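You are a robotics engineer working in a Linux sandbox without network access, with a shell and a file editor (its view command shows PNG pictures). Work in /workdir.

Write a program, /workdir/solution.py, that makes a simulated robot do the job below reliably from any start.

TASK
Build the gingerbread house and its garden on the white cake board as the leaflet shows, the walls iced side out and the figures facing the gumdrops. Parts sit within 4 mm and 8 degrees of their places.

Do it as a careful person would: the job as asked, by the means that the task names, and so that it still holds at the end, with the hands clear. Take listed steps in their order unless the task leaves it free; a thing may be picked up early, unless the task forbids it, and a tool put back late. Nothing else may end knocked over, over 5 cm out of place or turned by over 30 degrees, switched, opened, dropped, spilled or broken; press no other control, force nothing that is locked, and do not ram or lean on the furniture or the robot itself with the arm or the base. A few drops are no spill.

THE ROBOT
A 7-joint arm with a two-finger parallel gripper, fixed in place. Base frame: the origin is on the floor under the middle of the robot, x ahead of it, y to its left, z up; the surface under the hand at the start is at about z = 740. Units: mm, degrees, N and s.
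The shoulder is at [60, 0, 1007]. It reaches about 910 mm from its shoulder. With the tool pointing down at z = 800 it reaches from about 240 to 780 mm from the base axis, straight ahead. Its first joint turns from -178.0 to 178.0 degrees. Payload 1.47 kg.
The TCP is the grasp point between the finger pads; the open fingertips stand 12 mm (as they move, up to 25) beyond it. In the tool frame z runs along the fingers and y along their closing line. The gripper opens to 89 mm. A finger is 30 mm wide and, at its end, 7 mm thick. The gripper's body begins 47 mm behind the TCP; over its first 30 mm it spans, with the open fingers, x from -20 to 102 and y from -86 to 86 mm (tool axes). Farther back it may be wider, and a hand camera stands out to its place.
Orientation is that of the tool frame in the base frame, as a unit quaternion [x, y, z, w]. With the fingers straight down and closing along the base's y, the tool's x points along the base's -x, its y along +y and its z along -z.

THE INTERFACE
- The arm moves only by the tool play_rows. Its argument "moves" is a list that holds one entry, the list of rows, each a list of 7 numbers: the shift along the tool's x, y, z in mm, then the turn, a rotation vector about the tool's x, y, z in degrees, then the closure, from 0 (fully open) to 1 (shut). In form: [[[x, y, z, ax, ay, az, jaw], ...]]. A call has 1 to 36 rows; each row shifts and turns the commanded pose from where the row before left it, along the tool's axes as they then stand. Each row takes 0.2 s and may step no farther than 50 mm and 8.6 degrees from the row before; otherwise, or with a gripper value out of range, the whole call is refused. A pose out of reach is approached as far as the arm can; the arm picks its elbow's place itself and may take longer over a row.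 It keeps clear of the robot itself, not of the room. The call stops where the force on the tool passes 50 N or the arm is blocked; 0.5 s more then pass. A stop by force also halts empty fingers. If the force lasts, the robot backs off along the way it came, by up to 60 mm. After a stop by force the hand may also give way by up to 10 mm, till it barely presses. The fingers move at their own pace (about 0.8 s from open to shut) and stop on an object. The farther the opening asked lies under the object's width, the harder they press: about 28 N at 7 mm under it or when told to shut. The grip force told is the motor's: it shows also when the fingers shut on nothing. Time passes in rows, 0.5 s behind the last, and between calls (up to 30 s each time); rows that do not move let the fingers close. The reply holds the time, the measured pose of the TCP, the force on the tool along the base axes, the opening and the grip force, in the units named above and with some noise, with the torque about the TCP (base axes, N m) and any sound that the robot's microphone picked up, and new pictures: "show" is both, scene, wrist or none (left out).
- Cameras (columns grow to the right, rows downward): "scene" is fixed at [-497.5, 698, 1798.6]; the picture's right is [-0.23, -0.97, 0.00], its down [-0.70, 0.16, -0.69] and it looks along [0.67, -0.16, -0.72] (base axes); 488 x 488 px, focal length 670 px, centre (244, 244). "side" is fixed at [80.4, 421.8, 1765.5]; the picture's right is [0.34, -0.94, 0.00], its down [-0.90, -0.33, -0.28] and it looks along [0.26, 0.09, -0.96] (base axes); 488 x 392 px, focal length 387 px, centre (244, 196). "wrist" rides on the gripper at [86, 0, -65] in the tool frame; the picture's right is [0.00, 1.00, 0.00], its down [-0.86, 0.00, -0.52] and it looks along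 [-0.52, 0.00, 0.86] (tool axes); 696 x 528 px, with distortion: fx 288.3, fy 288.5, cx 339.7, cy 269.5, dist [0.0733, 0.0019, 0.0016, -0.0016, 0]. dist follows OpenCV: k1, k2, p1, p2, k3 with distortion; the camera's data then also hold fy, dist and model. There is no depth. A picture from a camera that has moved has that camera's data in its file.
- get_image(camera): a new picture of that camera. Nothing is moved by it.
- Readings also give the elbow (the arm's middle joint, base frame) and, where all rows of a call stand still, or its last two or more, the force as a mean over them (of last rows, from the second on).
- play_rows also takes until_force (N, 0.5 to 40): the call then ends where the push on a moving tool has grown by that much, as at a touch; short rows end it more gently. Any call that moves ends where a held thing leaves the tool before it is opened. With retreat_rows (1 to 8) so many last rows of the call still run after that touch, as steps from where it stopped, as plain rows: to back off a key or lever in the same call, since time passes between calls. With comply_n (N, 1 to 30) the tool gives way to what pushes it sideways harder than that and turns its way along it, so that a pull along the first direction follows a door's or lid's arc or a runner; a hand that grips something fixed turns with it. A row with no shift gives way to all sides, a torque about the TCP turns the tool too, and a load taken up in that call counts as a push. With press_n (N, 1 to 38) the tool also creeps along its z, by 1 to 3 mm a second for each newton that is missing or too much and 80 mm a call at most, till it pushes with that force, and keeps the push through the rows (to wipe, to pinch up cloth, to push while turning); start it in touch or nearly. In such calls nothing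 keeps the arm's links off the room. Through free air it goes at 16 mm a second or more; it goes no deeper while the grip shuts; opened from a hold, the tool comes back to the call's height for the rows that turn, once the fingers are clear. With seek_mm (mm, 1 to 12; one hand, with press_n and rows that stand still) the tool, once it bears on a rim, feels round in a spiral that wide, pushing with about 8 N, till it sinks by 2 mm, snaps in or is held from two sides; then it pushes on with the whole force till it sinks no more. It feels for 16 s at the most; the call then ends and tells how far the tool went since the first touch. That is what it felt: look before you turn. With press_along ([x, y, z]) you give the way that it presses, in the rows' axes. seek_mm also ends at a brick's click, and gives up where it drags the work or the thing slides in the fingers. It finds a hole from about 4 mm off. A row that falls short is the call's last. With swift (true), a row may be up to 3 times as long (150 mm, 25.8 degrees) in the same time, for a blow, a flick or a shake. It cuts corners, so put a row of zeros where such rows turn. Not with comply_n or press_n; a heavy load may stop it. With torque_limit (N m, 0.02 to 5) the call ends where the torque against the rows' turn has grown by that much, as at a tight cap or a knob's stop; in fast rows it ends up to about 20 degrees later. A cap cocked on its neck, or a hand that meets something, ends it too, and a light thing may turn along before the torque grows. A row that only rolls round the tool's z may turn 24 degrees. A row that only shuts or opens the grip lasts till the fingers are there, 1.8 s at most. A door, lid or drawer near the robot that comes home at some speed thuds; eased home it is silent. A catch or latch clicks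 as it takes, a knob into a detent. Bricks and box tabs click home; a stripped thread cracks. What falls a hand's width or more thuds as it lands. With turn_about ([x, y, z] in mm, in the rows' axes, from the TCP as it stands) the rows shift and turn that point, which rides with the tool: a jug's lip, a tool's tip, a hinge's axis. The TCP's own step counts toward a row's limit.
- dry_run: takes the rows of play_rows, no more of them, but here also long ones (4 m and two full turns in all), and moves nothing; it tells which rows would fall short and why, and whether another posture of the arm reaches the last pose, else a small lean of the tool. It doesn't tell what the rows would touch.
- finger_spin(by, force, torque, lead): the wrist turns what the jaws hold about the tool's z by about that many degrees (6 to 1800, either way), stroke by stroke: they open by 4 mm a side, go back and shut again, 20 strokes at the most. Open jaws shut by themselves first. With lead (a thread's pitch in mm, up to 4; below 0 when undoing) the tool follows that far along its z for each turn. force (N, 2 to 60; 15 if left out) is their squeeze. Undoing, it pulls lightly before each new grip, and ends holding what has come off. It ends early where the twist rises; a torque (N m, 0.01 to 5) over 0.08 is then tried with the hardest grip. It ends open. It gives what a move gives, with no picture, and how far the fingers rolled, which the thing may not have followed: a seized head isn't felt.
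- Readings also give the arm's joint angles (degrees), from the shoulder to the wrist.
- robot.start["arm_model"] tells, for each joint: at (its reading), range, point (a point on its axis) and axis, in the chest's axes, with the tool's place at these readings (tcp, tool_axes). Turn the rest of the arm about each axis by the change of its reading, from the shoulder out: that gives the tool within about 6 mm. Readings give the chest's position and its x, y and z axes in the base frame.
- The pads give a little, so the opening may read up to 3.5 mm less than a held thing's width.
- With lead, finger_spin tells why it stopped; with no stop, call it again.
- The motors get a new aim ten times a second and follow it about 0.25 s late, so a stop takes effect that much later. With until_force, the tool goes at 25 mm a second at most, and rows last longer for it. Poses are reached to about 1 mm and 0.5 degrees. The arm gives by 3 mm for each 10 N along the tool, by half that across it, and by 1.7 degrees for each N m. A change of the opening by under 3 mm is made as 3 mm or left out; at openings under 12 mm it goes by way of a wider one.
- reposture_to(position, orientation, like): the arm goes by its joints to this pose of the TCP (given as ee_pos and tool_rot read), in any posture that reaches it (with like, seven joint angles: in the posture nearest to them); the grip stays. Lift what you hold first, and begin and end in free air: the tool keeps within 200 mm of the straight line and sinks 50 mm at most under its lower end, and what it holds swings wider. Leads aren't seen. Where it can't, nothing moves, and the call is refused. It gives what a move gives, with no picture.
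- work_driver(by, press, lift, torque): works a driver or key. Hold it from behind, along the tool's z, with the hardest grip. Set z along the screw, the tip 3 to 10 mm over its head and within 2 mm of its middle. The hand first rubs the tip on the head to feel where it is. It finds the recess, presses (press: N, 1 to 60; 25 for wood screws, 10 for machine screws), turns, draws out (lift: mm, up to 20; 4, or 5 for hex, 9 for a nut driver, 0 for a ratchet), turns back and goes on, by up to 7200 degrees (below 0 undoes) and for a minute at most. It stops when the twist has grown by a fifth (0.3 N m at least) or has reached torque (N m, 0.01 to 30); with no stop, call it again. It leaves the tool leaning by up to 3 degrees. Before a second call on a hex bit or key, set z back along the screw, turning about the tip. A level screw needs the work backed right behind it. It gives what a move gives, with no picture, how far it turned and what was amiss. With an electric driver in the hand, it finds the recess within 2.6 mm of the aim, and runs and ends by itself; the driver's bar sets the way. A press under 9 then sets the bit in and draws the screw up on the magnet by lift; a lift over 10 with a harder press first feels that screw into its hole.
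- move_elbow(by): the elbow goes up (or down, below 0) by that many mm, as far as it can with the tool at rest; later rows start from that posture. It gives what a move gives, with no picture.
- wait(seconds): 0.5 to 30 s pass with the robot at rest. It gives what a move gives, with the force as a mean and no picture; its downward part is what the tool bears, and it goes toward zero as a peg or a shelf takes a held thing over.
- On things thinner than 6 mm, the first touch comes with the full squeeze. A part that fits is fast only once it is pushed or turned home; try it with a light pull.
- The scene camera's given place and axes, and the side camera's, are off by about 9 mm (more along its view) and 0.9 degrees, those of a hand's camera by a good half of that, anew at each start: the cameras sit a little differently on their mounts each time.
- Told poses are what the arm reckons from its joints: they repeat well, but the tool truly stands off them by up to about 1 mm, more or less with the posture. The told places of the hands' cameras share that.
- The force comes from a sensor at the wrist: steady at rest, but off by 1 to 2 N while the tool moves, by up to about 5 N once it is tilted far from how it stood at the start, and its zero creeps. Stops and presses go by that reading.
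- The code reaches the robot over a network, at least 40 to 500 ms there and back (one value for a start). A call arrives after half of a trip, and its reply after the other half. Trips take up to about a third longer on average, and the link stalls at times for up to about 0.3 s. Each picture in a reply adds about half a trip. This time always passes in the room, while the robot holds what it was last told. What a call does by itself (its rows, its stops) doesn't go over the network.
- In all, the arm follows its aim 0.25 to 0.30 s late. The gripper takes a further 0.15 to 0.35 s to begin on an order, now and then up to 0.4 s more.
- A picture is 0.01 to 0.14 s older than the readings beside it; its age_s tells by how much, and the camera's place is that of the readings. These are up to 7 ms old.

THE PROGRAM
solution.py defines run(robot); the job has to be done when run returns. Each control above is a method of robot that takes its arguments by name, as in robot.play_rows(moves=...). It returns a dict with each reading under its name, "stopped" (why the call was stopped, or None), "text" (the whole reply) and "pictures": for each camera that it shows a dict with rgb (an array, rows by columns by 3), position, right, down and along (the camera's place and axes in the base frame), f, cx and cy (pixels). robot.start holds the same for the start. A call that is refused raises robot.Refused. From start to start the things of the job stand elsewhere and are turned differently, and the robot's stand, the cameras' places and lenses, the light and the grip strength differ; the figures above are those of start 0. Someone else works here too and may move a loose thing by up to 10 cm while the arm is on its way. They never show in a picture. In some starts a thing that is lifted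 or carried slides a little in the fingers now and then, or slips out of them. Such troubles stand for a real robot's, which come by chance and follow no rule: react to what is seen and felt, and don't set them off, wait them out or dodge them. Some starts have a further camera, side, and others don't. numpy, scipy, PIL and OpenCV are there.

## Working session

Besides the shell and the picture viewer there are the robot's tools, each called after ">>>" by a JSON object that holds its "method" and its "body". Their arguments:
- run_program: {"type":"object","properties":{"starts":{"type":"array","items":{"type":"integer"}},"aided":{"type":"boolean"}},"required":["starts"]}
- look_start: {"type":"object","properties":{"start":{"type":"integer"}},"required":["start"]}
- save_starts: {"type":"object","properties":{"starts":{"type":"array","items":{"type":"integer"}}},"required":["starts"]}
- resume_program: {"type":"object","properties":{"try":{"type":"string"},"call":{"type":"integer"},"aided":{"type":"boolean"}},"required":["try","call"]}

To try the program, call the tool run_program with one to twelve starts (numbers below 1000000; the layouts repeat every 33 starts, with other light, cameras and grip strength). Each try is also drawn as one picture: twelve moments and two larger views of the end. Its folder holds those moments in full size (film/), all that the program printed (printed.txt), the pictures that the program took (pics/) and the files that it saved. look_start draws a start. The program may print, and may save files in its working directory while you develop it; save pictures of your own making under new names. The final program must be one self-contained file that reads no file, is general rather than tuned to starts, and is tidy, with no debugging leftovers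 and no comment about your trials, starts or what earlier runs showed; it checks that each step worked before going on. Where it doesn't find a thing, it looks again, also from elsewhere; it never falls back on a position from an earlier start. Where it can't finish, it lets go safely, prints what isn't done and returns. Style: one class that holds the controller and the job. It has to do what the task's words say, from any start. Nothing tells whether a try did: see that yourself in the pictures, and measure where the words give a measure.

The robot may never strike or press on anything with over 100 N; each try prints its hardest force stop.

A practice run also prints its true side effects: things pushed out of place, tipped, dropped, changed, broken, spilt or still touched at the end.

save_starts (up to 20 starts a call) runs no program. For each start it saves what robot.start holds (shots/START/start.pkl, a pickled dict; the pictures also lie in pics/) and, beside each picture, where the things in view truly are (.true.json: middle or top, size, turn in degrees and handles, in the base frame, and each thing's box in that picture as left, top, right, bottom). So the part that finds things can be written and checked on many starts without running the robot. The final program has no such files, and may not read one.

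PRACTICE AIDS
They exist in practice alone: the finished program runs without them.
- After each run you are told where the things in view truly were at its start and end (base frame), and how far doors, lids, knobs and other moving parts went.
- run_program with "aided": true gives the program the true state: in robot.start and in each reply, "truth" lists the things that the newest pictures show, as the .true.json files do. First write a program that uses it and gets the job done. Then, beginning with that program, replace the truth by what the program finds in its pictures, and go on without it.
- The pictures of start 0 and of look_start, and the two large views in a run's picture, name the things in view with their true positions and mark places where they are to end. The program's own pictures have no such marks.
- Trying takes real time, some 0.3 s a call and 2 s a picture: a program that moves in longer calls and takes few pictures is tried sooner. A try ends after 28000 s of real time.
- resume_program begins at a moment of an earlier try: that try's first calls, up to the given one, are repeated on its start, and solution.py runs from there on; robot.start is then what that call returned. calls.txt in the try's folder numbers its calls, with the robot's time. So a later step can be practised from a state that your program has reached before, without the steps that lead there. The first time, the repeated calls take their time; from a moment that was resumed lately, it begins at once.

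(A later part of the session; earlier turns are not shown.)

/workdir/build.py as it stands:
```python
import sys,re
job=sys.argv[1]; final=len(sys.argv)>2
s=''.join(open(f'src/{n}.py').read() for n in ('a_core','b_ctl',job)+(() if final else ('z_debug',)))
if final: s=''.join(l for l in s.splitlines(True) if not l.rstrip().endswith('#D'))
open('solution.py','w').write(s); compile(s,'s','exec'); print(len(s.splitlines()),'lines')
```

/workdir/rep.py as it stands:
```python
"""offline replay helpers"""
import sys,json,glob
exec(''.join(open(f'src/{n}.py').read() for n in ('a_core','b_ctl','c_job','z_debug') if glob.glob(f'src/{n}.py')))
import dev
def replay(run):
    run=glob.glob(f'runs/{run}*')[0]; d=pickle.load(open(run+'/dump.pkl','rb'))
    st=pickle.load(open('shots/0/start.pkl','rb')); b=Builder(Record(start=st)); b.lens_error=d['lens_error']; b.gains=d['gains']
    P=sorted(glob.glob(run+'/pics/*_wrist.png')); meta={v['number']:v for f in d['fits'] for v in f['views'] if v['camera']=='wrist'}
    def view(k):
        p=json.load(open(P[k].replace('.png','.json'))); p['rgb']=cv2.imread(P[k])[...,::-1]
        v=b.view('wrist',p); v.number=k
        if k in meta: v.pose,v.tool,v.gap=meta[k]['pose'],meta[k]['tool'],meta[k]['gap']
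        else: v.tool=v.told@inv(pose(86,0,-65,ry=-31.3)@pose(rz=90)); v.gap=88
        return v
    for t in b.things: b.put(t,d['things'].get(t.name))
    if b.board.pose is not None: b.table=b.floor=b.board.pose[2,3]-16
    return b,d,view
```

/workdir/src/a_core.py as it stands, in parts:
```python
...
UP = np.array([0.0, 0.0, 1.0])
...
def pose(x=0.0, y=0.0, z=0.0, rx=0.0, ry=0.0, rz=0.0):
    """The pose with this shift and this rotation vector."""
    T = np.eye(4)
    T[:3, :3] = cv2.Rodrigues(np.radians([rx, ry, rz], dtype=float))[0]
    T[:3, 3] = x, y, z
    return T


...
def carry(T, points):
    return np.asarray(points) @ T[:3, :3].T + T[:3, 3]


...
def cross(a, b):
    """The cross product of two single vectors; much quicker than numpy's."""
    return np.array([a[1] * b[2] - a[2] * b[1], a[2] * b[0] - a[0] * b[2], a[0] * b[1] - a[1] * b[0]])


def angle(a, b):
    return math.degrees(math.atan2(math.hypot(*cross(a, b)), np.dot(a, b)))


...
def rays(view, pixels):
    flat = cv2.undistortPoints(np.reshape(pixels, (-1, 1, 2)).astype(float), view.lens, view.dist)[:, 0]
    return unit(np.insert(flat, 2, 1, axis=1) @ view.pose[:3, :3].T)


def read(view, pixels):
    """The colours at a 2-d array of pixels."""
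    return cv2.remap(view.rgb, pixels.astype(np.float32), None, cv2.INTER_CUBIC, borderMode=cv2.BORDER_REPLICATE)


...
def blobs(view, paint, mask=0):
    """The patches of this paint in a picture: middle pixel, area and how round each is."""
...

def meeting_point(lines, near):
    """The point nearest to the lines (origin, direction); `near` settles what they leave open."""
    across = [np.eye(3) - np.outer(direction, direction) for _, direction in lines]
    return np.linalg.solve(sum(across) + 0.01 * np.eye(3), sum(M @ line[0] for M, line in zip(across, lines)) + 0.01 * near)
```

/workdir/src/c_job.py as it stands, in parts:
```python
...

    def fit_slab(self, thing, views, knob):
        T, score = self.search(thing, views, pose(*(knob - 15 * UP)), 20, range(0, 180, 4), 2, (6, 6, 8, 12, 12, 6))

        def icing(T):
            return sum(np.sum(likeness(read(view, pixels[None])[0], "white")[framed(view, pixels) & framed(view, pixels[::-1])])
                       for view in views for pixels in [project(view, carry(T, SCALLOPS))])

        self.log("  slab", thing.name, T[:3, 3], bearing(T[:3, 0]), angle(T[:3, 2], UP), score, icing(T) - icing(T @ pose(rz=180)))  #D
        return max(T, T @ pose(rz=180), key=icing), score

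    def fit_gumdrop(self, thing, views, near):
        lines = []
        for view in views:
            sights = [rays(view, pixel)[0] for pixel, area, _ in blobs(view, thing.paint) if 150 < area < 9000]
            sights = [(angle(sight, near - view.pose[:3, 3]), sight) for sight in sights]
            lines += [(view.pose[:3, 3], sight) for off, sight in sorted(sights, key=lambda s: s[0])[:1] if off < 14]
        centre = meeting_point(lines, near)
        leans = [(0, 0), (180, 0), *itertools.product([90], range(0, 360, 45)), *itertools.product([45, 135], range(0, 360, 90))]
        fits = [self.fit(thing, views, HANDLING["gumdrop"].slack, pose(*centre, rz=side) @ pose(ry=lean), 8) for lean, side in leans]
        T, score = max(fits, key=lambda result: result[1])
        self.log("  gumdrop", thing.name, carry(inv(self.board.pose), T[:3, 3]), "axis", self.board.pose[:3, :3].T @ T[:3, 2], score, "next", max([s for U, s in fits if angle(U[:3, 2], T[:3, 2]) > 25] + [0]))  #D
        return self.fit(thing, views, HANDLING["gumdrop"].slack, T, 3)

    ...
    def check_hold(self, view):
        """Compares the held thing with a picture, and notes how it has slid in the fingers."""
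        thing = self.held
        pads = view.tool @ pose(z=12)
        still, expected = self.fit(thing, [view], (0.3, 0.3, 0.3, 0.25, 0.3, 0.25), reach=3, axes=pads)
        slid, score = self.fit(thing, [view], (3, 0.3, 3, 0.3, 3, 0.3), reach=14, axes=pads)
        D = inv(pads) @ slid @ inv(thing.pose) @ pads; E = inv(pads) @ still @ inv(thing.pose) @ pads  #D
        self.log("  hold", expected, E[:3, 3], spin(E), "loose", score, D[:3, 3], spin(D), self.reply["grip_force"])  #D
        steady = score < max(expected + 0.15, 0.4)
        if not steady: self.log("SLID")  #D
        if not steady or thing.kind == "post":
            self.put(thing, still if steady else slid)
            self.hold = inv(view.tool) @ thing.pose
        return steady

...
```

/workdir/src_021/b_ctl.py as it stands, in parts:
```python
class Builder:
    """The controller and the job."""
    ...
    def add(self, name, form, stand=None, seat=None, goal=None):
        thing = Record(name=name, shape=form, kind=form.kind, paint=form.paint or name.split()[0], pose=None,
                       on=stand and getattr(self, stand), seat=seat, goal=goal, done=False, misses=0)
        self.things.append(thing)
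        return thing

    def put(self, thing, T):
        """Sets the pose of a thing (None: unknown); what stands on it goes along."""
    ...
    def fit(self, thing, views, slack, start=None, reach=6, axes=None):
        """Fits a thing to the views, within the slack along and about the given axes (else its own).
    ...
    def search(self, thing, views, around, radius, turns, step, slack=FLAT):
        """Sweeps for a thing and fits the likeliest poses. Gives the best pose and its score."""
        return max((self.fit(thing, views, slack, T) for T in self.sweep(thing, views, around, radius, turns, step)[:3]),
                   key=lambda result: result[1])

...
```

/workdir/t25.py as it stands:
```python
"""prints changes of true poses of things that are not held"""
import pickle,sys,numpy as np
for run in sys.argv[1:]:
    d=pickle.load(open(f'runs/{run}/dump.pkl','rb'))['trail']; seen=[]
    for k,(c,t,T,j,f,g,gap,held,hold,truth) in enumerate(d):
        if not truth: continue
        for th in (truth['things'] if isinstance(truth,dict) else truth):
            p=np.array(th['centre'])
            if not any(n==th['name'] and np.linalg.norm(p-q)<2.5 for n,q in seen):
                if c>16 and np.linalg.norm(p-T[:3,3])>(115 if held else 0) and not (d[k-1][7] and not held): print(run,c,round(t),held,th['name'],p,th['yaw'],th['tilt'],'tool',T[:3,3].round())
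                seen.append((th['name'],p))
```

```bash
cd /workdir; for r in 19 33 51 57; do echo "--- $r"; grep -E "ERROR|FIND|LOST|SLID|STOP [a-z]|unw|PULL|relocate|OFF|TEXT" runs/022_start$r/log.txt | cut -c1-220; grep -E "==.* [1-9]$" runs/022_start$r/log.txt | tr '\n' ';'; echo; done; python t25.py 022_start19 022_start33 022_start51 022_start57 | cut -c1-200
```

```text
--- 19
[33 109s] unwind [91.4, -61.1, -40.4, 137.6, -50.0, 96.5, -86.4]
[33 111s] unwound [25.3, -39.8, -1.3, 142.5, -14.0, 68.8, -121.6] []
[43 140s] relocate board [ 0.26  0.16 -0.97] 0.93
[44 142s] unwind [36.5, -25.4, -33.6, 126.8, 1.0, 73.3, 95.1]
[44 144s] unwound [-4.8, -19.8, 0.6, 125.9, 15.6, 75.7, 81.7] []
[136 397s] relocate board [-0.27  0.21  1.38] 0.58
[191 527s] unwind [-32.6, -48.5, 45.5, 133.4, 32.9, 75.9, -1.5]
[191 529s] unwound [30.7, -30.0, 0.2, 135.5, -5.4, 65.9, 32.5] []
[193 536s] relocate board [0.37 0.41 0.64] 0.58
[262 709s] unwind [44.0, -40.4, -32.8, 137.7, -11.0, 67.1, 139.1]
[262 711s] unwound [-0.3, -32.4, 1.5, 137.5, 14.6, 67.7, 116.2] []
[315 845s] unwind [13.6, -47.4, -47.6, 130.6, -9.8, 99.6, -51.5]
[315 847s] unwound [-30.8, -28.7, -17.5, 130.5, 6.9, 99.0, -77.1] []
[354 942s] SLID
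[362 958s] unwind [-6.6, -47.5, 33.4, 136.6, 26.1, 85.4, 105.4]
[362 960s] unwound [39.1, -37.4, 2.3, 138.2, 3.1, 77.7, 130.2] []
[373 997s] unwind [60.1, -14.0, -51.2, 114.8, 8.2, 80.8, -111.7]
[373 999s] unwound [18.5, -8.1, -14.1, 114.1, 16.2, 82.8, -118.8] []
[374 1001s] relocate board [-1.12  0.43  0.39] 0.61
[384 1033s]   PULL [  1.21 -19.96  -0.  ]
[394 1057s] unwind [-2.8, -30.0, -50.0, 125.2, -3.1, 71.2, -78.5]
[394 1059s] unwound [-48.0, -17.6, -13.7, 124.5, 16.5, 73.7, -95.8] []
[418 1120s] SLID
[441 1177s] unwind [20.2, -36.3, 30.1, 137.3, -9.9, 73.0, 20.6]
[441 1178s] unwound [58.0, -29.9, 0.6, 135.8, -26.5, 79.3, 37.0] []
[345 916s] == green gumdrop 1;[395 1061s] == purple gumdrop 1;[409 1094s] == purple gumdrop 2;[424 1131s] == purple gumdrop 3;
--- 33
[14 43s] unwind [88.6, -16.6, -33.7, 121.1, -30.6, 73.7, 94.8]
[14 44s] unwound [31.6, -14.3, 16.6, 122.2, -16.6, 68.1, 83.5] []
[121 298s] FIND left roof slab
[128 315s] unwind [-85.1, 41.2, 127.1, 130.0, -20.0, 63.3, -37.6]
[128 319s] unwound [27.0, -21.3, 0.5, 129.9, 20.1, 63.4, -70.3] []
[135 335s] ERROR it was not found ['  File "solution.py", line 1448, in attempt', '  File "solution.py", line 1229, in pick', '  File "solution.py", line 1010, in find']
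[135 335s] FIND left roof slab
[218 514s] SLID
[282 590s] ERROR it does not go in ['  File "solution.py", line 1377, in deliver', '  File "solution.py", line 1322, in insert', '  File "solution.py", line 1313, in feel_in']
[538 1112s] SLID
[539 1113s] SLID
[555 1147s] SLID
[48 126s] == back gable 1;[135 335s] == left roof slab 1;[192 460s] == back left post 1;[283 591s] == back right post 1;[467 954s] == red gumdrop 1;[481 986s] == red gumdrop 2;
--- 51
[338 775s] SLID
[356 815s] SLID
[52 129s] == back gable 1;[180 416s] == back left post 1;[377 862s] == green gumdrop 1;[391 894s] == green gumdrop 2;[435 985s] == purple gumdrop 1;[449 1014s] == purple gumdrop 2;
--- 57
[63 173s] SLID
[102 275s] SLID
[166 436s] SLID
[277 656s] unwind [-33.8, 6.1, 114.9, 109.2, -21.5, 72.2, -92.4]
[277 659s] unwound [65.5, -2.3, 12.4, 109.3, -14.9, 70.6, -97.3] []
[419 974s] unwind [131.5, 32.2, -113.6, 111.9, 39.2, 94.7, 40.0]
[419 977s] unwound [41.9, -9.0, -5.9, 114.6, 13.3, 80.8, 63.5] []
[330 766s] == red gumdrop 1;[344 800s] == red gumdrop 2;[373 869s] == yellow gumdrop 1;
```

View /workdir/runs/022_start33/film.png

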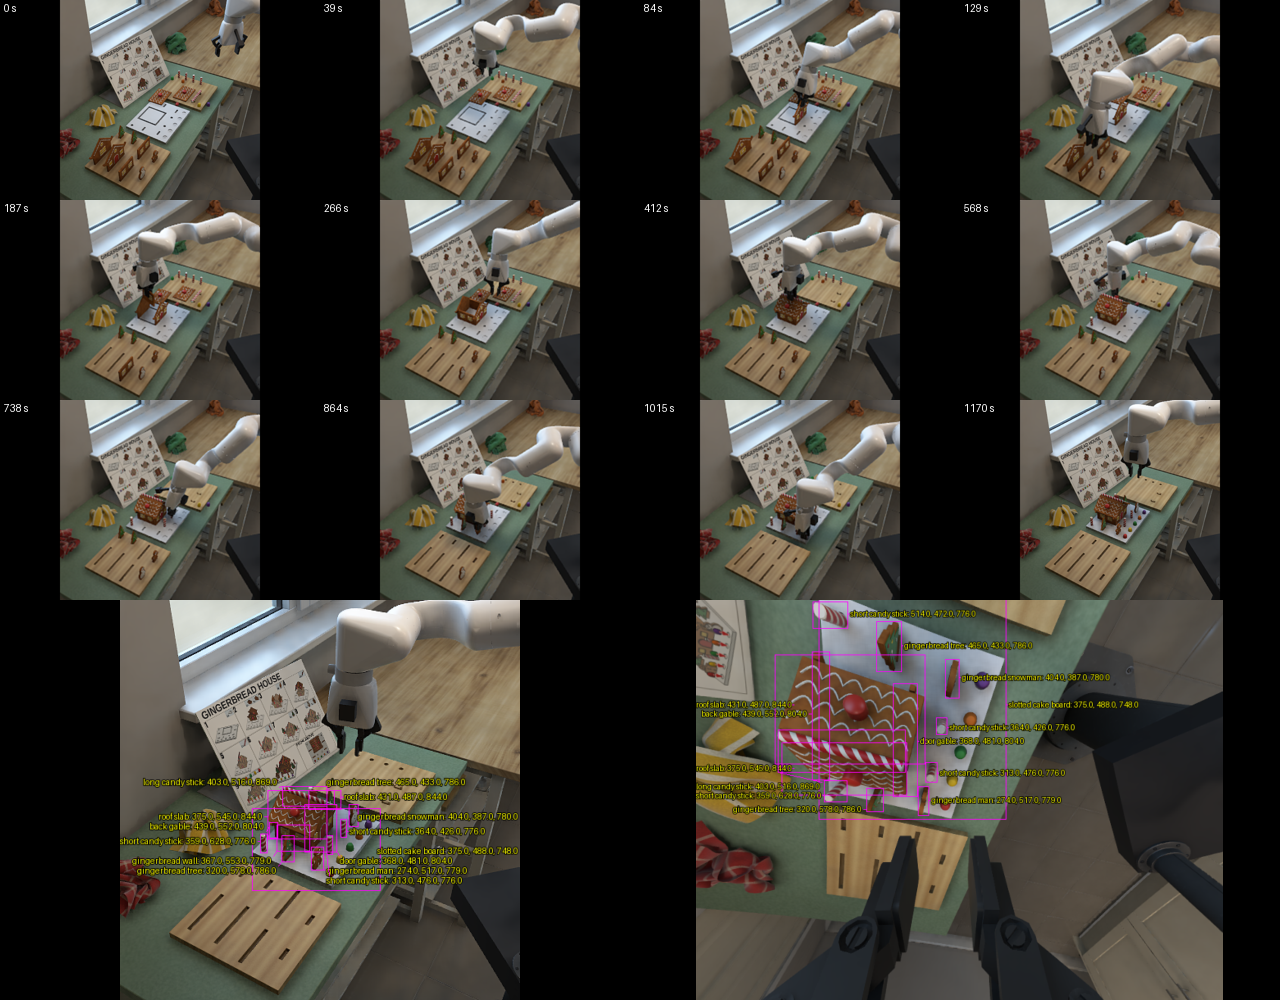

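```bash
cd /workdir && grep -n "" runs/022_start33/log.txt | sed -n '1,22p' | cut -c1-200; grep -E "^\[(12[1-9]|13[0-9]|14[0-2]) " runs/022_start33/log.txt | cut -c1-200; echo; grep -E "^\[(2[1-9][0-9]|30[0-9]) " runs/022_start33/log.txt | grep -v -E "grip|down|lifted" | cut -c1-170 | head -70
```

```text
1:[0 0s] guesses [(array([362.3 , 501.61]), -44, 0.61), (array([372.82, 483.77]), -45, 0.85), (array([379.47, 488.56]), -45, 0.81)]
2:[2 7s] board [370.52 495.13 762.6 ] -45.18 0.94
3:[3 10s] leaflet [195.74 181.39 -16.97] -7.04 0.76
4:[4 13s] tray [290.47 -18.95  -2.91] -0.16 0.65
5:[5 17s] rack [-286.57  -20.24    0.81] -0.14 0.76
6:[11 36s] calibration [ 8.41 -2.02 -7.35  0.    0.    0.24  4.87 -0.65  6.46 -0.39  0.3  -0.17] [0.94, 0.93, 0.97, 0.83, 0.94, 0.94, 0.95, 0.98, 0.95, 0.97]
7:[11 36s] white [161.17 169.19 179.92] [375.01 487.74 755.25] -44.95
8:[14 43s] unwind [88.6, -16.6, -33.7, 121.1, -30.6, 73.7, 94.8]
9:[14 44s] unwound [31.6, -14.3, 16.6, 122.2, -16.6, 68.1, 83.5] []
10:[16 49s]   refresh tray [-0.12  0.21  0.13] [0.03 0.01 0.03] 0.84
11:[16 49s]   spots right roof slab [(1.5, array([250., -18.,  15.])), (1.26, array([153., -25.,  -1.])), (1.24, array([155.,  87.,  -1.]))]
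12:[16 49s]   slab right roof slab [538.98 298.81 755.12] 135.05 0.38 0.97 -644.11
13:[16 49s]   spots left roof slab [(1.26, array([153., -25.,  -1.])), (1.24, array([155.,  87.,  -1.]))]
14:[16 49s]   slab left roof slab [474.62 377.77 737.64] 47.94 4.21 0.38 -58.35
15:[16 49s]   slab left roof slab [544.04 438.97 748.2 ] 140.66 9.07 0.46 86.76
16:[16 49s]   spots red gumdrop [(1.64, array([152., -23.,  -6.])), (1.18, array([154.,  87.,  -6.]))]
17:[16 49s]   spots yellow gumdrop [(1.66, array([ 190., -134.,   10.])), (0.04, array([-191.,  236.,   -6.])), (0.03, array([-79., 245.,  -6.])), (0.03, array([-211.,  299.,   -6.]))]
18:[16 49s]   spots green gumdrop [(0.98, array([347., 109.,  10.]))]
19:[16 49s]   spots orange gumdrop [(1.26, array([351.,  40.,  10.])), (0.44, array([208., 106.,  10.])), (0.12, array([124.,  67.,  10.])), (0.12, array([204., 132.,  -6.]))]
20:[16 49s]   spots purple gumdrop [(1.52, array([ 239., -167.,   -6.]))]
21:[16 49s] == door gable 0
22:[16 49s]   grasp door gable 3.64 side 0.0 tilt 20.0 span 617.65 room 19.31 [ 32.95  -0.   100.22] 
[121 298s]   refresh board [-0.03  0.34 -0.28] [ 0.02 -0.01 -0.06] 0.82
[121 298s]   tight right roof slab [-0.62 -0.15 -0.06] [0.22 0.57 0.33] 0.93 loose 0.94
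[121 298s]   CHECK right roof slab [-0.62 -0.15 -0.06] [0.22 0.57 0.33] 0.93
[121 298s] == left roof slab 0
[121 298s] FIND left roof slab
[122 300s]   spots left roof slab []
[123 302s]   spots left roof slab [(0.86, array([156.,  88.,  -1.]))]
[125 308s]   slab left roof slab [537.63 438.88 739.44] 138.65 3.67 0.46 -20.69
[126 311s]   slab left roof slab [541.02 437.09 735.42] 137.59 9.76 0.42 1.43
[127 313s]   spots left roof slab [(0.17, array([159.,  92.,  -1.]))]
[128 315s] unwind [-85.1, 41.2, 127.1, 130.0, -20.0, 63.3, -37.6]
[128 319s] unwound [27.0, -21.3, 0.5, 129.9, 20.1, 63.4, -70.3] []
[129 321s]   spots left roof slab []
[130 323s]   spots left roof slab []
[131 325s]   spots left roof slab []
[132 327s]   spots left roof slab [(0.51, array([147.,  80.,  -1.]))]
[133 331s]   spots left roof slab []
[134 333s]   spots left roof slab [(0.42, array([167.,  80.,  -1.]))]
[135 335s]   spots left roof slab []
[135 335s] ERROR it was not found ['  File "solution.py", line 1448, in attempt', '  File "solution.py", line 1229, in pick', '  File "solution.py", line 1010, in find']
[135 335s] == left roof slab 1
[135 335s] FIND left roof slab
[136 339s]   spots left roof slab [(0.33, array([147.,  90.,  -1.]))]
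[138 345s]   slab left roof slab [543.86 435.83 747.36] 138.29 14.16 0.49 96.56
[139 347s]   slab left roof slab [544.06 435.98 749.35] 138.02 9.11 0.57 281.31
[139 347s]   grasp left roof slab 4.85 side 93.01 tilt 5.91 span 550.36 room 4.87 [-3.46 -0.   36.81] 
[141 352s]   measure left roof slab [544.94 436.32 755.21] [-0.46  0.1   5.92] [-9.45 -0.57 -0.11] 0.89 (0.8934710737571542, 181)

[210 499s]   refresh tray [0.25 0.13 0.03] [-0. -0. -0.] 0.94
[211 502s]   measure back right post [639.42 207.92 744.25] [-0.21 -0.32 -0.19] [-0.12  0.3   0.  ] 0.83 (0.8535993640300035, 64)
[217 511s]   place back right post board side 135.0 tilt 0.45 room 4.64 lean 0.0 745.41
[218 514s]     truth short candy stick [-0.92  0.04 -0.54]
[218 514s]   hold 0.33 [-0.04  0.19 -0.04] [-0.06  0.    0.  ] loose 0.49 [-1.76  0.26  0.81] [-0.1  -0.95 -0.  ] 11.0
[218 514s] SLID
[218 514s]   refresh board [-0.1  -0.13 -0.13] [0.   0.   0.01] 0.92
[219 516s]     truth short candy stick [ 1.74 -0.44 -1.95]
[219 516s]   hold 0.54 [0.01 0.12 0.  ] [-0.01  0.02 -0.  ] loose 0.49 [-0.07  0.15  0.06] [-0.08  0.72 -0.  ] 10.8
[219 516s]   refresh board [-0.07 -0.1   0.12] [ 0.   -0.   -0.02] 0.93
[225 524s]   peck [0. 0.] [-0.1   0.04] 1.09 STOP [0.3, -0.1, 0.3]
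[234 534s]   peck [ 0.2 -0.2] [ 0.27 -0.47] 1.18 STOP [0.0, -0.3, 0.2]
[244 545s]   peck [0.2 0.4] [0.   0.13] 1.07 STOP [0.4, -0.1, 0.3]
[247 549s]   peck [0.6 0.4] [0.51 0.45] 1.09 STOP [0.3, -0.1, 0.5]
[256 559s]   peck [-0.8 -0.2] [-0.85 -0.15] 0.88 STOP [0.2, -0.2, 0.4]
[266 570s]   peck [-0.4  0.8] [-0.86  0.8 ] 1.17 STOP [0.1, 0.0, 0.5]
[270 575s]   peck [-0.4 -0.8] [-0.39 -0.67] 1.68 STOP [0.4, -0.3, 0.0]
[278 584s]   peck [ 1.  -0.2] [ 1.32 -0.31] 1.09 STOP [0.3, -0.1, 0.7]
[281 589s]   peck [0. 1.] [0.04 1.01] 0.99 STOP [0.3, -0.3, 0.4]
[282 590s] ERROR it does not go in ['  File "solution.py", line 1377, in deliver', '  File "solution.py", line 1322, in insert', '  File "solution.py", line 1313, in feel
[283 591s] == back right post 1
[284 593s]   place back right post board side 150.0 tilt 0.5 room 6.74 lean 0.0 745.41
[284 593s] tight way -0.34 10.91
[285 596s]     truth short candy stick [ 1.65 -0.32 -1.26]
[285 596s]   hold 0.46 [ 0.02 -0.14 -0.03] [0.08 0.05 0.  ] loose 0.59 [ 0.85 -0.03 -0.52] [0.02 1.09 0.  ] 10.6
[285 596s]   refresh board [ 0.02 -0.    0.16] [-0.   -0.    0.06] 0.96
[291 604s]   peck [0. 0.] [-0.06  0.19] 1.22 STOP [0.4, 0.0, 0.5]
[297 612s]   peck [ 0.2 -0.6] [ 0.25 -0.53] 2.02 STOP [0.0, -0.3, 0.5]
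[306 622s]   peck [-0.8 -0.2] [-0.6  -0.19] 1.21 STOP [0.3, -0.3, 0.6]
[309 626s]   peck [0.8 0.4] [0.81 0.52] 1.11 STOP [0.3, -0.2, 0.5]
```

```bash
cd /workdir && for r in 022_start57 022_start51 022_start19 022_start33 020_start8 020_start9 020_start2; do echo "-- $r"; grep -E -B3 -A4 "SLID" runs/$r/log.txt | grep -v -E "refresh|tight way|unw" | sed -E 's/  +/ /g' | cut -c1-150; done; echo; grep -h "truth" runs/022*/log.txt | sed -E 's/  +/ /g' | awk '{$1="";$2="";print}' | tr '\n' ';' | cut -c1-4000
```

```text
-- 022_start57
[62 168s] place left wall board side 90.0 tilt 0.16 room 15.51 lean 0.0 745.6
[63 173s] truth gingerbread wall [-0.37 0.66 -1.21]
[63 173s] hold 0.65 [-0.05 0.07 0.01] [-0.14 0.01 -0.03] loose 0.82 [-1.21 0.09 -0.36] [-0.25 -0.19 0.1 ] 1.8
[63 173s] SLID
[64 175s] truth gingerbread wall [ 0.2 0.11 -1.14]
[64 175s] hold 0.85 [ 0.01 -0.17 0.1 ] [-0.1 0.05 -0.03] loose 0.84 [-0.12 -0.15 0.35] [-0.11 0.08 -0.05] 3.1
--
[101 271s] place right roof slab board side -180.0 tilt 40.02 room 19.77 lean 40.0 834.58
[102 275s] truth roof slab [-0.18 -0.2 0.23]
[102 275s] hold 0.79 [-0.66 -0.04 0.41] [ 0.1 -0.12 0.1 ] loose 0.94 [-1.15 -0.17 0.61] [0.05 0.03 0.32] 6.1
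[102 275s] SLID
[103 277s] truth roof slab [0.38 0.05 0.44]
[103 277s] hold 0.94 [0. 0.07 0.45] [-0.07 -0. 0.05] loose 0.94 [-0.03 0.04 0.52] [-0.09 -0.01 0.05] 5.6
--
[165 433s] place back right post board side 150.0 tilt 0.02 room 8.27 lean 0.0 745.56
[166 436s] truth short candy stick [ 0.46 -0.48 -0.28]
[166 436s] hold 0.46 [ 0.13 -0.09 0.13] [0.06 0.06 0. ] loose 0.66 [-0.02 -0.13 0.79] [0.04 0.38 0. ] 9.3
[166 436s] SLID
[167 438s] truth short candy stick [ 0.7 -0.28 -0.68]
[167 438s] hold 0.68 [-0.06 -0.12 -0.08] [ 0.01 -0. 0. ] loose 0.68 [-0.47 -0.11 0.12] [0.01 0.26 0. ] 9.2
-- 022_start51
[337 770s] lifted 5.2 [-0.7, -0.4, 0.8]
[337 770s] place red gumdrop board side 105.0 tilt 0.52 room 3.53 lean 0.0 762.32
[338 775s] hold 0.46 [0.18 0.09 0.18] [-0. 0.02 0. ] loose 0.72 [ 1.07 0.17 -0.05] [-0.03 0.77 0.01] 5.5
[338 775s] SLID
[339 776s] hold 0.72 [-0.23 0.09 -0.24] [-0.01 -0.01 0.01] loose 0.77 [-0.27 0.14 -0.42] [-0.02 0.25 0.01] 5.8
[344 783s] laid [-0.09 -0.35 -0.97] None [-0.7, -0.4, 1.1]
--
[355 810s] lifted 5.4 [-0.6, -0.7, 1.0]
[355 810s] place yellow gumdrop board side 105.0 tilt 11.01 room 2.17 lean 0.0 762.3
[356 815s] hold 0.43 [ 0.24 -0.01 0.21] [ 0. 0. -0.] loose 0.78 [0.7 0.02 0.44] [-0. 0.43 0. ] 5.3
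[356 815s] SLID
[357 817s] hold 0.78 [-0. 0.03 -0. ] [-0. 0. 0.] loose 0.79 [-0.12 0.03 0.12] [-0. 0.33 0.01] 5.8
[360 822s] laid [-0.04 -0.22 0.31] None [-0.5, -0.4, 1.0]
-- 022_start19
[353 936s] place green gumdrop board side 0.0 tilt 2.6 room 2.15 lean 0.0 760.87
[354 942s] hold 0.36 [ 0.09 -0.03 0.07] [ 0. 0.02 -0. ] loose 0.71 [0.05 0.22 1.33] [-0.03 -0.37 0. ] 4.8
[354 942s] SLID
[355 944s] hold 0.78 [-0.01 0.16 0.01] [-0.02 -0.01 0. ] loose 0.77 [-0.28 0.15 0.32] [-0.03 -0.1 0. ] 4.5
[358 949s] laid [ 0.08 -0.06 1.79] STOP [-0.3, -0.1, -0.9]
--
[417 1116s] lifted 6.2 [-0.3, -0.3, -1.0]
[417 1116s] place purple gumdrop tray side 150.0 tilt 10.0 room 4.41 lean 23.73 766.91
[418 1120s] hold 0.55 [0.22 0.04 0.24] [-0. 0.07 -0.01] loose 0.76 [0.76 0.02 0.4 ] [-0. -0.42 -0. ] 6.7
[418 1120s] SLID
[419 1122s] hold 0.73 [0.12 0.06 0.11] [-0.01 0.03 -0.01] loose 0.74 [0.22 0.06 0.22] [-0.01 -0.38 -0.01] 6.2
[422 1128s] laid [ 0.24 0.52 -0.09] STOP [0.1, 0.6, -0.2]
-- 022_start33
[217 511s] place back right post board side 135.0 tilt 0.45 room 4.64 lean 0.0 745.41
[218 514s] truth short candy stick [-0.92 0.04 -0.54]
[218 514s] hold 0.33 [-0.04 0.19 -0.04] [-0.06 0. 0. ] loose 0.49 [-1.76 0.26 0.81] [-0.1 -0.95 -0. ] 11.0
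[218 514s] SLID
[219 516s] truth short candy stick [ 1.74 -0.44 -1.95]
[219 516s] hold 0.54 [0.01 0.12 0. ] [-0.01 0.02 -0. ] loose 0.49 [-0.07 0.15 0.06] [-0.08 0.72 -0. ] 10.8
--
[537 1108s] place orange gumdrop board side 75.0 tilt 0.58 room 1.56 lean 0.0 762.67
[538 1112s] hold 0.55 [0.21 0.09 0.23] [-0. 0.02 0. ] loose 0.78 [-0.22 0.12 1.08] [-0.01 -0.04 0. ] 5.1
[538 1112s] SLID
[539 1113s] hold 0.53 [-0.23 0.05 -0.26] [-0.01 -0.03 0. ] loose 0.74 [-0.87 0.17 -0.15] [-0.02 0.08 -0. ] 5.6
[539 1113s] SLID
[540 1115s] hold 0.78 [0.1 0.14 0.1 ] [-0.01 0.02 -0. ] loose 0.79 [0.21 0.16 0.02] [-0.02 0.41 -0. ] 5.6
[543 1120s] laid [0.04 0.01 0.27] STOP [0.6, 0.0, 0.6]
--
[554 1145s] lifted 5.4 [0.9, 0.4, 0.1]
[554 1145s] place purple gumdrop board side 90.0 tilt 2.71 room 2.27 lean 0.0 761.82
[555 1147s] hold 0.55 [0.12 0.12 0.11] [-0.01 0.01 0.01] loose 0.7 [ 0.82 0.19 -0.32] [-0.03 0.95 0.03] 5.7
[555 1147s] SLID
[556 1148s] hold 0.79 [0.09 0.13 0.08] [-0.01 0. 0.02] loose 0.79 [0.07 0.13 0.16] [-0.02 0.18 0.02] 5.1
[559 1154s] laid [ 0.1 -0.39 -0.23] STOP [0.7, 0.2, 0.9]
-- 020_start8
[138 379s] place ridge stick board side 90.0 tilt 0.07 room 5.1
[139 384s] truth long candy stick [ 1.18 -0.03 -0.5 ]
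[139 384s] hold 0.52 [0.06 0.31 0.05] [-0.04 0.08 0.04] loose 0.75 [1.33 0.26 0.24] [-0.04 2.47 0.28] 6.1
[139 384s] SLID
[140 386s] truth long candy stick [-0.62 -0.17 -0.26]
[140 386s] hold 0.7 [-0.11 -0.08 -0.04] [ 0.01 0.04 -0.04] loose 0.76 [ 0.08 -0.09 -0.59] [ 0.01 0.65 -0.04] 6.2
-- 020_start9
[58 174s] place left wall board side 90.0 tilt 0.04 room 15.0
[59 180s] truth gingerbread wall [-0.97 -0.3 -1.92]
[59 180s] hold 0.65 [-0.1 0.54 0.02] [ 0.16 -0.03 0.18] loose 0.85 [-1.79 0.5 -0.22] [0.39 0.16 0.22] 3.0
[59 180s] SLID
[60 182s] truth gingerbread wall [ 0.96 -0.24 -1.8 ]
[60 182s] hold 0.85 [0.02 0.09 0.08] [0.16 0.06 0.02] loose 0.86 [-0.05 0.08 0.16] [0.19 0.3 0.05] 3.1
-- 020_start2
[229 692s] lifted [0.28 0.23 0.1 ] [ 0.04 0.05 -0.05] 5.8 [0.1, 0.5, -0.1]
[229 692s] place green gumdrop tray side 49.83 tilt 0.0 room 1.73
[230 695s] hold 0.49 [ 0.05 -0.05 0.01] [ 0.01 -0.01 -0. ] loose 0.8 [ 1.54 -0.12 -1.08] [ 0.02 -1.21 -0.01] 5.2
[230 695s] SLID
[231 697s] hold 0.82 [ 0.09 -0.05 0.06] [ 0.01 -0.01 -0. ] loose 0.82 [ 0.25 -0.05 -0.06] [ 0.01 -0.4 -0. ] 5.3
[234 702s] laid [-2.84 -0.2 1.39] STOP [0.1, 0.6, 0.0]

  truth door gable [ 1.86 1.21 -0.81];  truth back gable [ 0.96 0.5 -2.35];  truth back gable [ 1. 0.26 -1.38];  truth back gable [ 0.08 0.3 -1.64];  truth back gable [ 0.93 0.86 -1.85];  truth gingerbread wall [ 0.43 1.51 -2.94];  truth gingerbread wall [-0.51 0.69 -0.77];  truth roof slab [ 0.12 0.02 -1.6 ];  truth roof slab [-0.69 -1.15 -0.26];  truth long candy stick [-0.31 1.62 -1.74];  truth long candy stick [-0.97 0.77 -2.01];  truth long candy stick [-0.27 1.18 -0.9 ];  truth long candy stick [-0.57 1.64 -1.73];  truth short candy stick [ 1.48 0.56 -0.83];  truth short candy stick [-2.17 0.24 -0.73];  truth short candy stick [-0.13 0.09 -3.28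];  truth short candy stick [-0.26 0.6 -2.02];  truth short candy stick [-0.24 0.95 -2.22];  truth short candy stick [-0.71 1.83 -2.68];  truth short candy stick [-0.78 1.05 -0.72];  truth gingerbread tree [ 1.91 0.24 -2.93];  truth gingerbread tree [ 2.19 1.16 -2.29];  truth gingerbread man [-1.58 0.46 -1.35];  truth gingerbread snowman [-1.49 -1.19 -1.71];  truth door gable [ 0. -0.45 -0.38];  truth back gable [ 1.12 0.72 -0.52];  truth back gable [ 1.14 -0.5 -2.06];  truth gingerbread wall [ 0.08 -0.18 -1.09];  truth gingerbread wall [-0.3 0.71 -0.84];  truth roof slab [ 0.31 0.28 -0.41];  truth roof slab [-0.12 0.42 -0.99];  truth long candy stick [-0.05 -0.05 -0.12];  truth short candy stick [ 0.26 0.08 -1.57];  truth short candy stick [-0.01 -0.6 -1.76];  truth short candy stick [-0.92 0.04 -0.54];  truth short candy stick [ 1.74 -0.44 -1.95];  truth short candy stick [ 1.65 -0.32 -1.26];  truth short candy stick [-0.28 -0.28 -1.09];  truth short candy stick [ 0.36 0.29 -0.93];  truth gingerbread tree [ 0.59 0.4 -3.08];  truth gingerbread tree [-0.66 0.42 -1.84];  truth gingerbread man [-0.19 -0.76 -0.94];  truth gingerbread snowman [ 0.01 -0.38 -0.91];  truth door gable [-0.86 0.23 -0.06];  truth back gable [ 1.12 -1.38 0.2 ];  truth back gable [-0.64 0.94 -1.71];  truth gingerbread wall [-0.36 -1.43 -1.62];  truth gingerbread wall [ 0.57 -1.08 -0.42];  truth roof slab [ 0.72 -1.01 0.05];  truth roof slab [ 1.12 -0.99 -0.06];  truth long candy stick [ 0.25 -1.68 -0.44];  truth short candy stick [ 0.62 -0.46 -0.76];  truth short candy stick [-1.63 0.16 -0.42];  truth short candy stick [-0.47 -0.71 -0.6 ];  truth short candy stick [-0.69 -0.86 -0.79];  truth short candy stick [-1.4 -0.77 -0.26];  truth gingerbread tree [-0.78 0.89 -1.57];  truth gingerbread tree [-1.44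 0.18 -0.7 ];  truth gingerbread man [-1.02 0.38 -0.45];  truth gingerbread snowman [-0.59 0.62 -0.88];  truth door gable [ 0.54 0.98 -1.07];  truth back gable [-0.37 -0.41 -0.31];  truth gingerbread wall [-0.37 0.66 -1.21];  truth gingerbread wall [ 0.2 0.11 -1.14];  truth gingerbread wall [-0.29 0.46 -1.5 ];  truth roof slab [-0.18 -0.2 0.23];  truth roof slab [0.38 0.05 0.44];  truth roof slab [-0.04 0.34 0.28];  truth long candy stick [-0.32 -0.36 0.27];  truth short candy stick [0.16 0.95 0.6 ];  truth short candy stick [ 0.46 -0.48 -0.28];  truth short candy stick [ 0.7 -0.28 -0.68];  truth short candy stick [ 0.29 0.12 -0.43];  truth short candy stick [ 0.72 -0.58 -0.81];  truth gingerbread tree [ 0.01 0.21 -1.86];  truth gingerbread tree [ 0.86 -0.79 -1.9 ];  truth gingerbread man [-0.2 -0.72 -0.36];  truth gingerbread snowman [ 0.26 -0.27 -0.14];
```

```bash
cd /workdir && cat > ed.py <<'E'
class F:
    def __init__(s,n): s.p=f'/workdir/src/{n}.py'; s.s=open(s.p).read()
    def __call__(s,a,b):
        assert s.s.count(a)==1,(s.s.count(a),a)
        s.s=s.s.replace(a,b); open(s.p,'w').write(s.s)
core,ctl,job=F('a_core'),F('b_ctl'),F('c_job')
E
python - <<'E'
from ed import *
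i=core.s.index('def meeting_point(')
core(core.s[i:],'''def triangulate(views, paint, near):
    """Where the patch of this paint is that the views show near a point; that point settles what they leave open."""
    weight, total = 0.01 * np.eye(3), 0.01 * near
    for view in views:
        eye = view.pose[:3, 3]
        sights = [rays(view, pixel)[0] for pixel, area, _ in blobs(view, paint) if 150 < area < 9000]
        off, across = min(((norm(cross(sight, near - eye)), np.eye(3) - np.outer(sight, sight)) for sight in sights),
                          key=lambda pair: pair[0], default=(np.inf, None))
        if off < 29:
            weight, total = weight + across, total + across @ eye
    return np.linalg.solve(weight, total)
''')
job('''        lines = []
        for view in views:
            sights = [rays(view, pixel)[0] for pixel, area, _ in blobs(view, thing.paint) if 150 < area < 9000]
            sights = [(angle(sight, near - view.pose[:3, 3]), sight) for sight in sights]
            lines += [(view.pose[:3, 3], sight) for off, sight in sorted(sights, key=lambda s: s[0])[:1] if off < 14]
        centre = meeting_point(lines, near)
''','''        centre = triangulate(views, thing.paint, near)
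''')
job('''    def fit_slab(self, thing, views, knob):
        T, score = self.search(thing, views, pose(*(knob - 15 * UP)), 20, range(0, 180, 4), 2, (6, 6, 8, 12, 12, 6))
''','''    def fit_slab(self, thing, views, near):
        T, score = max((self.search(thing, views, pose(*(knob - 15 * UP)), 20, range(0, 180, 4), 2, (6, 6, 8, 12, 12, 6))
                        for knob in (near, triangulate(views, "red", near))), key=lambda result: result[1])
''')
job('''        slid, score = self.fit(thing, [view], (3, 0.3, 3, 0.3, 3, 0.3), reach=14, axes=pads)
''','''        slid, score = self.fit(thing, [view], (0.6 if thing.kind == "post" else 3, 0.3, 3, 0.3, 3, 0.3), reach=14, axes=pads)
''')
E
cat > t28.py <<'E'
"""replay slab search on start 33 views"""
exec(open('rep.py').read())
Builder.log=lambda s,*a: print(*a)
b,d,view=replay('022_start33')
st=d['kept'][0]
for t,(T,on,done) in zip(b.things,st['things']): t.on=None
for t,(T,on,done) in zip(b.things,st['things']): b.put(t,None if T is None else np.array(T))
slab=[t for t in b.things if t.name=='left roof slab'][0]
b.put(slab,None)
for t in b.things:
    if t.kind=='gumdrop': b.put(t,None)
seen=set()
for f in d['fits']:
    if f['name']=='left roof slab' and f['call']<140:
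        k=tuple(v['number'] for v in f['views'])
        if k in seen: continue
        seen.add(k); views=[view(n) for n in k]
        for loc in ((155,87,-1),(153,-25,-1)):
            t0=time.process_time(); near=carry(b.board.pose,loc)
            print(k,loc,carry(inv(b.board.pose),triangulate(views,'red',near))); b.fit_slab(slab,views,near); print(time.process_time()-t0)
E
python t28.py
```

```text
(11, 12, 13, 14) (155, 87, -1) [155.73  84.12  14.88]
  slab left roof slab [544.44 437.08 756.09] 137.8147075552319 0.8019656217538899 0.9287144547808482 559.1599
1.345936822
(11, 12, 13, 14) (153, -25, -1) [151.48 -22.59  -4.19]
  slab left roof slab [475.27 377.49 737.62] 44.72186301381172 6.392332855730138 0.3910287232183169 -49.941406
1.1620614739999997
(47, 48) (155, 87, -1) [156.03  83.91  14.01]
  slab left roof slab [544.31 436.87 755.25] 137.93497260421665 0.5270411019912135 0.8231036967429006 354.88623
0.6908616690000002
(47, 48) (153, -25, -1) [153.8  -21.98  -4.96]
  slab left roof slab [487.45 383.82 735.73] 92.95069092992024 6.3999923882904595 0.2542376889964729 -13.695068
0.6309046440000001
(47, 48, 49) (155, 87, -1) [156.23  84.25  14.52]
  slab left roof slab [544.55 437.19 755.25] 137.84169347302895 0.3280458943375349 0.8699359056780008 609.56616
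0.9824591300000005
(47, 48, 49) (153, -25, -1) [154.15 -20.83  -4.3 ]
  slab left roof slab [476.56 381.25 739.23] 48.3230896157887 1.5687501280137217 0.16882569475307838 -24.015625
0.7965209909999995
(59, 60) (155, 87, -1) [156.16  84.15  14.07]
  slab left roof slab [544.78 436.52 755.18] 137.85538945586785 0.46993263363179916 0.9260791787709226 375.09045
0.6649175679999999
(59, 60) (153, -25, -1) [152.09 -21.84  -4.72]
  slab left roof slab [479.73 379.44 738.45] 47.36282191139192 5.09895261706069 0.16772982932746072 14.351929
0.5721554210000006
(59, 60, 61) (155, 87, -1) [156.23  83.93  14.11]
  slab left roof slab [544.75 436.53 755.12] 137.83969545400905 0.5703895013908556 0.9319569876060996 572.6509
0.9807149610000003
(59, 60, 61) (153, -25, -1) [151.93 -21.87  -4.7 ]
  slab left roof slab [471.49 377.33 737.19] 39.76160285192006 3.478165276612258 0.15157006103506712 -16.18335
0.6608358560000003
```

```bash
cd /workdir && cat runs/022_start33/printed.txt | cut -c1-300; tail -3 runs/022_start33/calls.txt | cut -c1-200; ls runs/022_start33/film; du -sh runs/022_start33; df -h /workdir | tail -1; nproc; python build.py c_job
```

```text
The house and its garden are built.
cpu 53 calls 565 shots 165
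565 1164.4 s play_rows
566 1167.6 s play_rows
567 1170.5 s play_rows
00_0s.png
01_39s.png
02_84s.png
03_129s.png
04_187s.png
05_266s.png
06_412s.png
07_568s.png
08_738s.png
09_864s.png
10_1015s.png
11_1170s.png
90M	runs/022_start33
/dev/vda        252G  2.5G   79G   4% /
2
1543 lines
```

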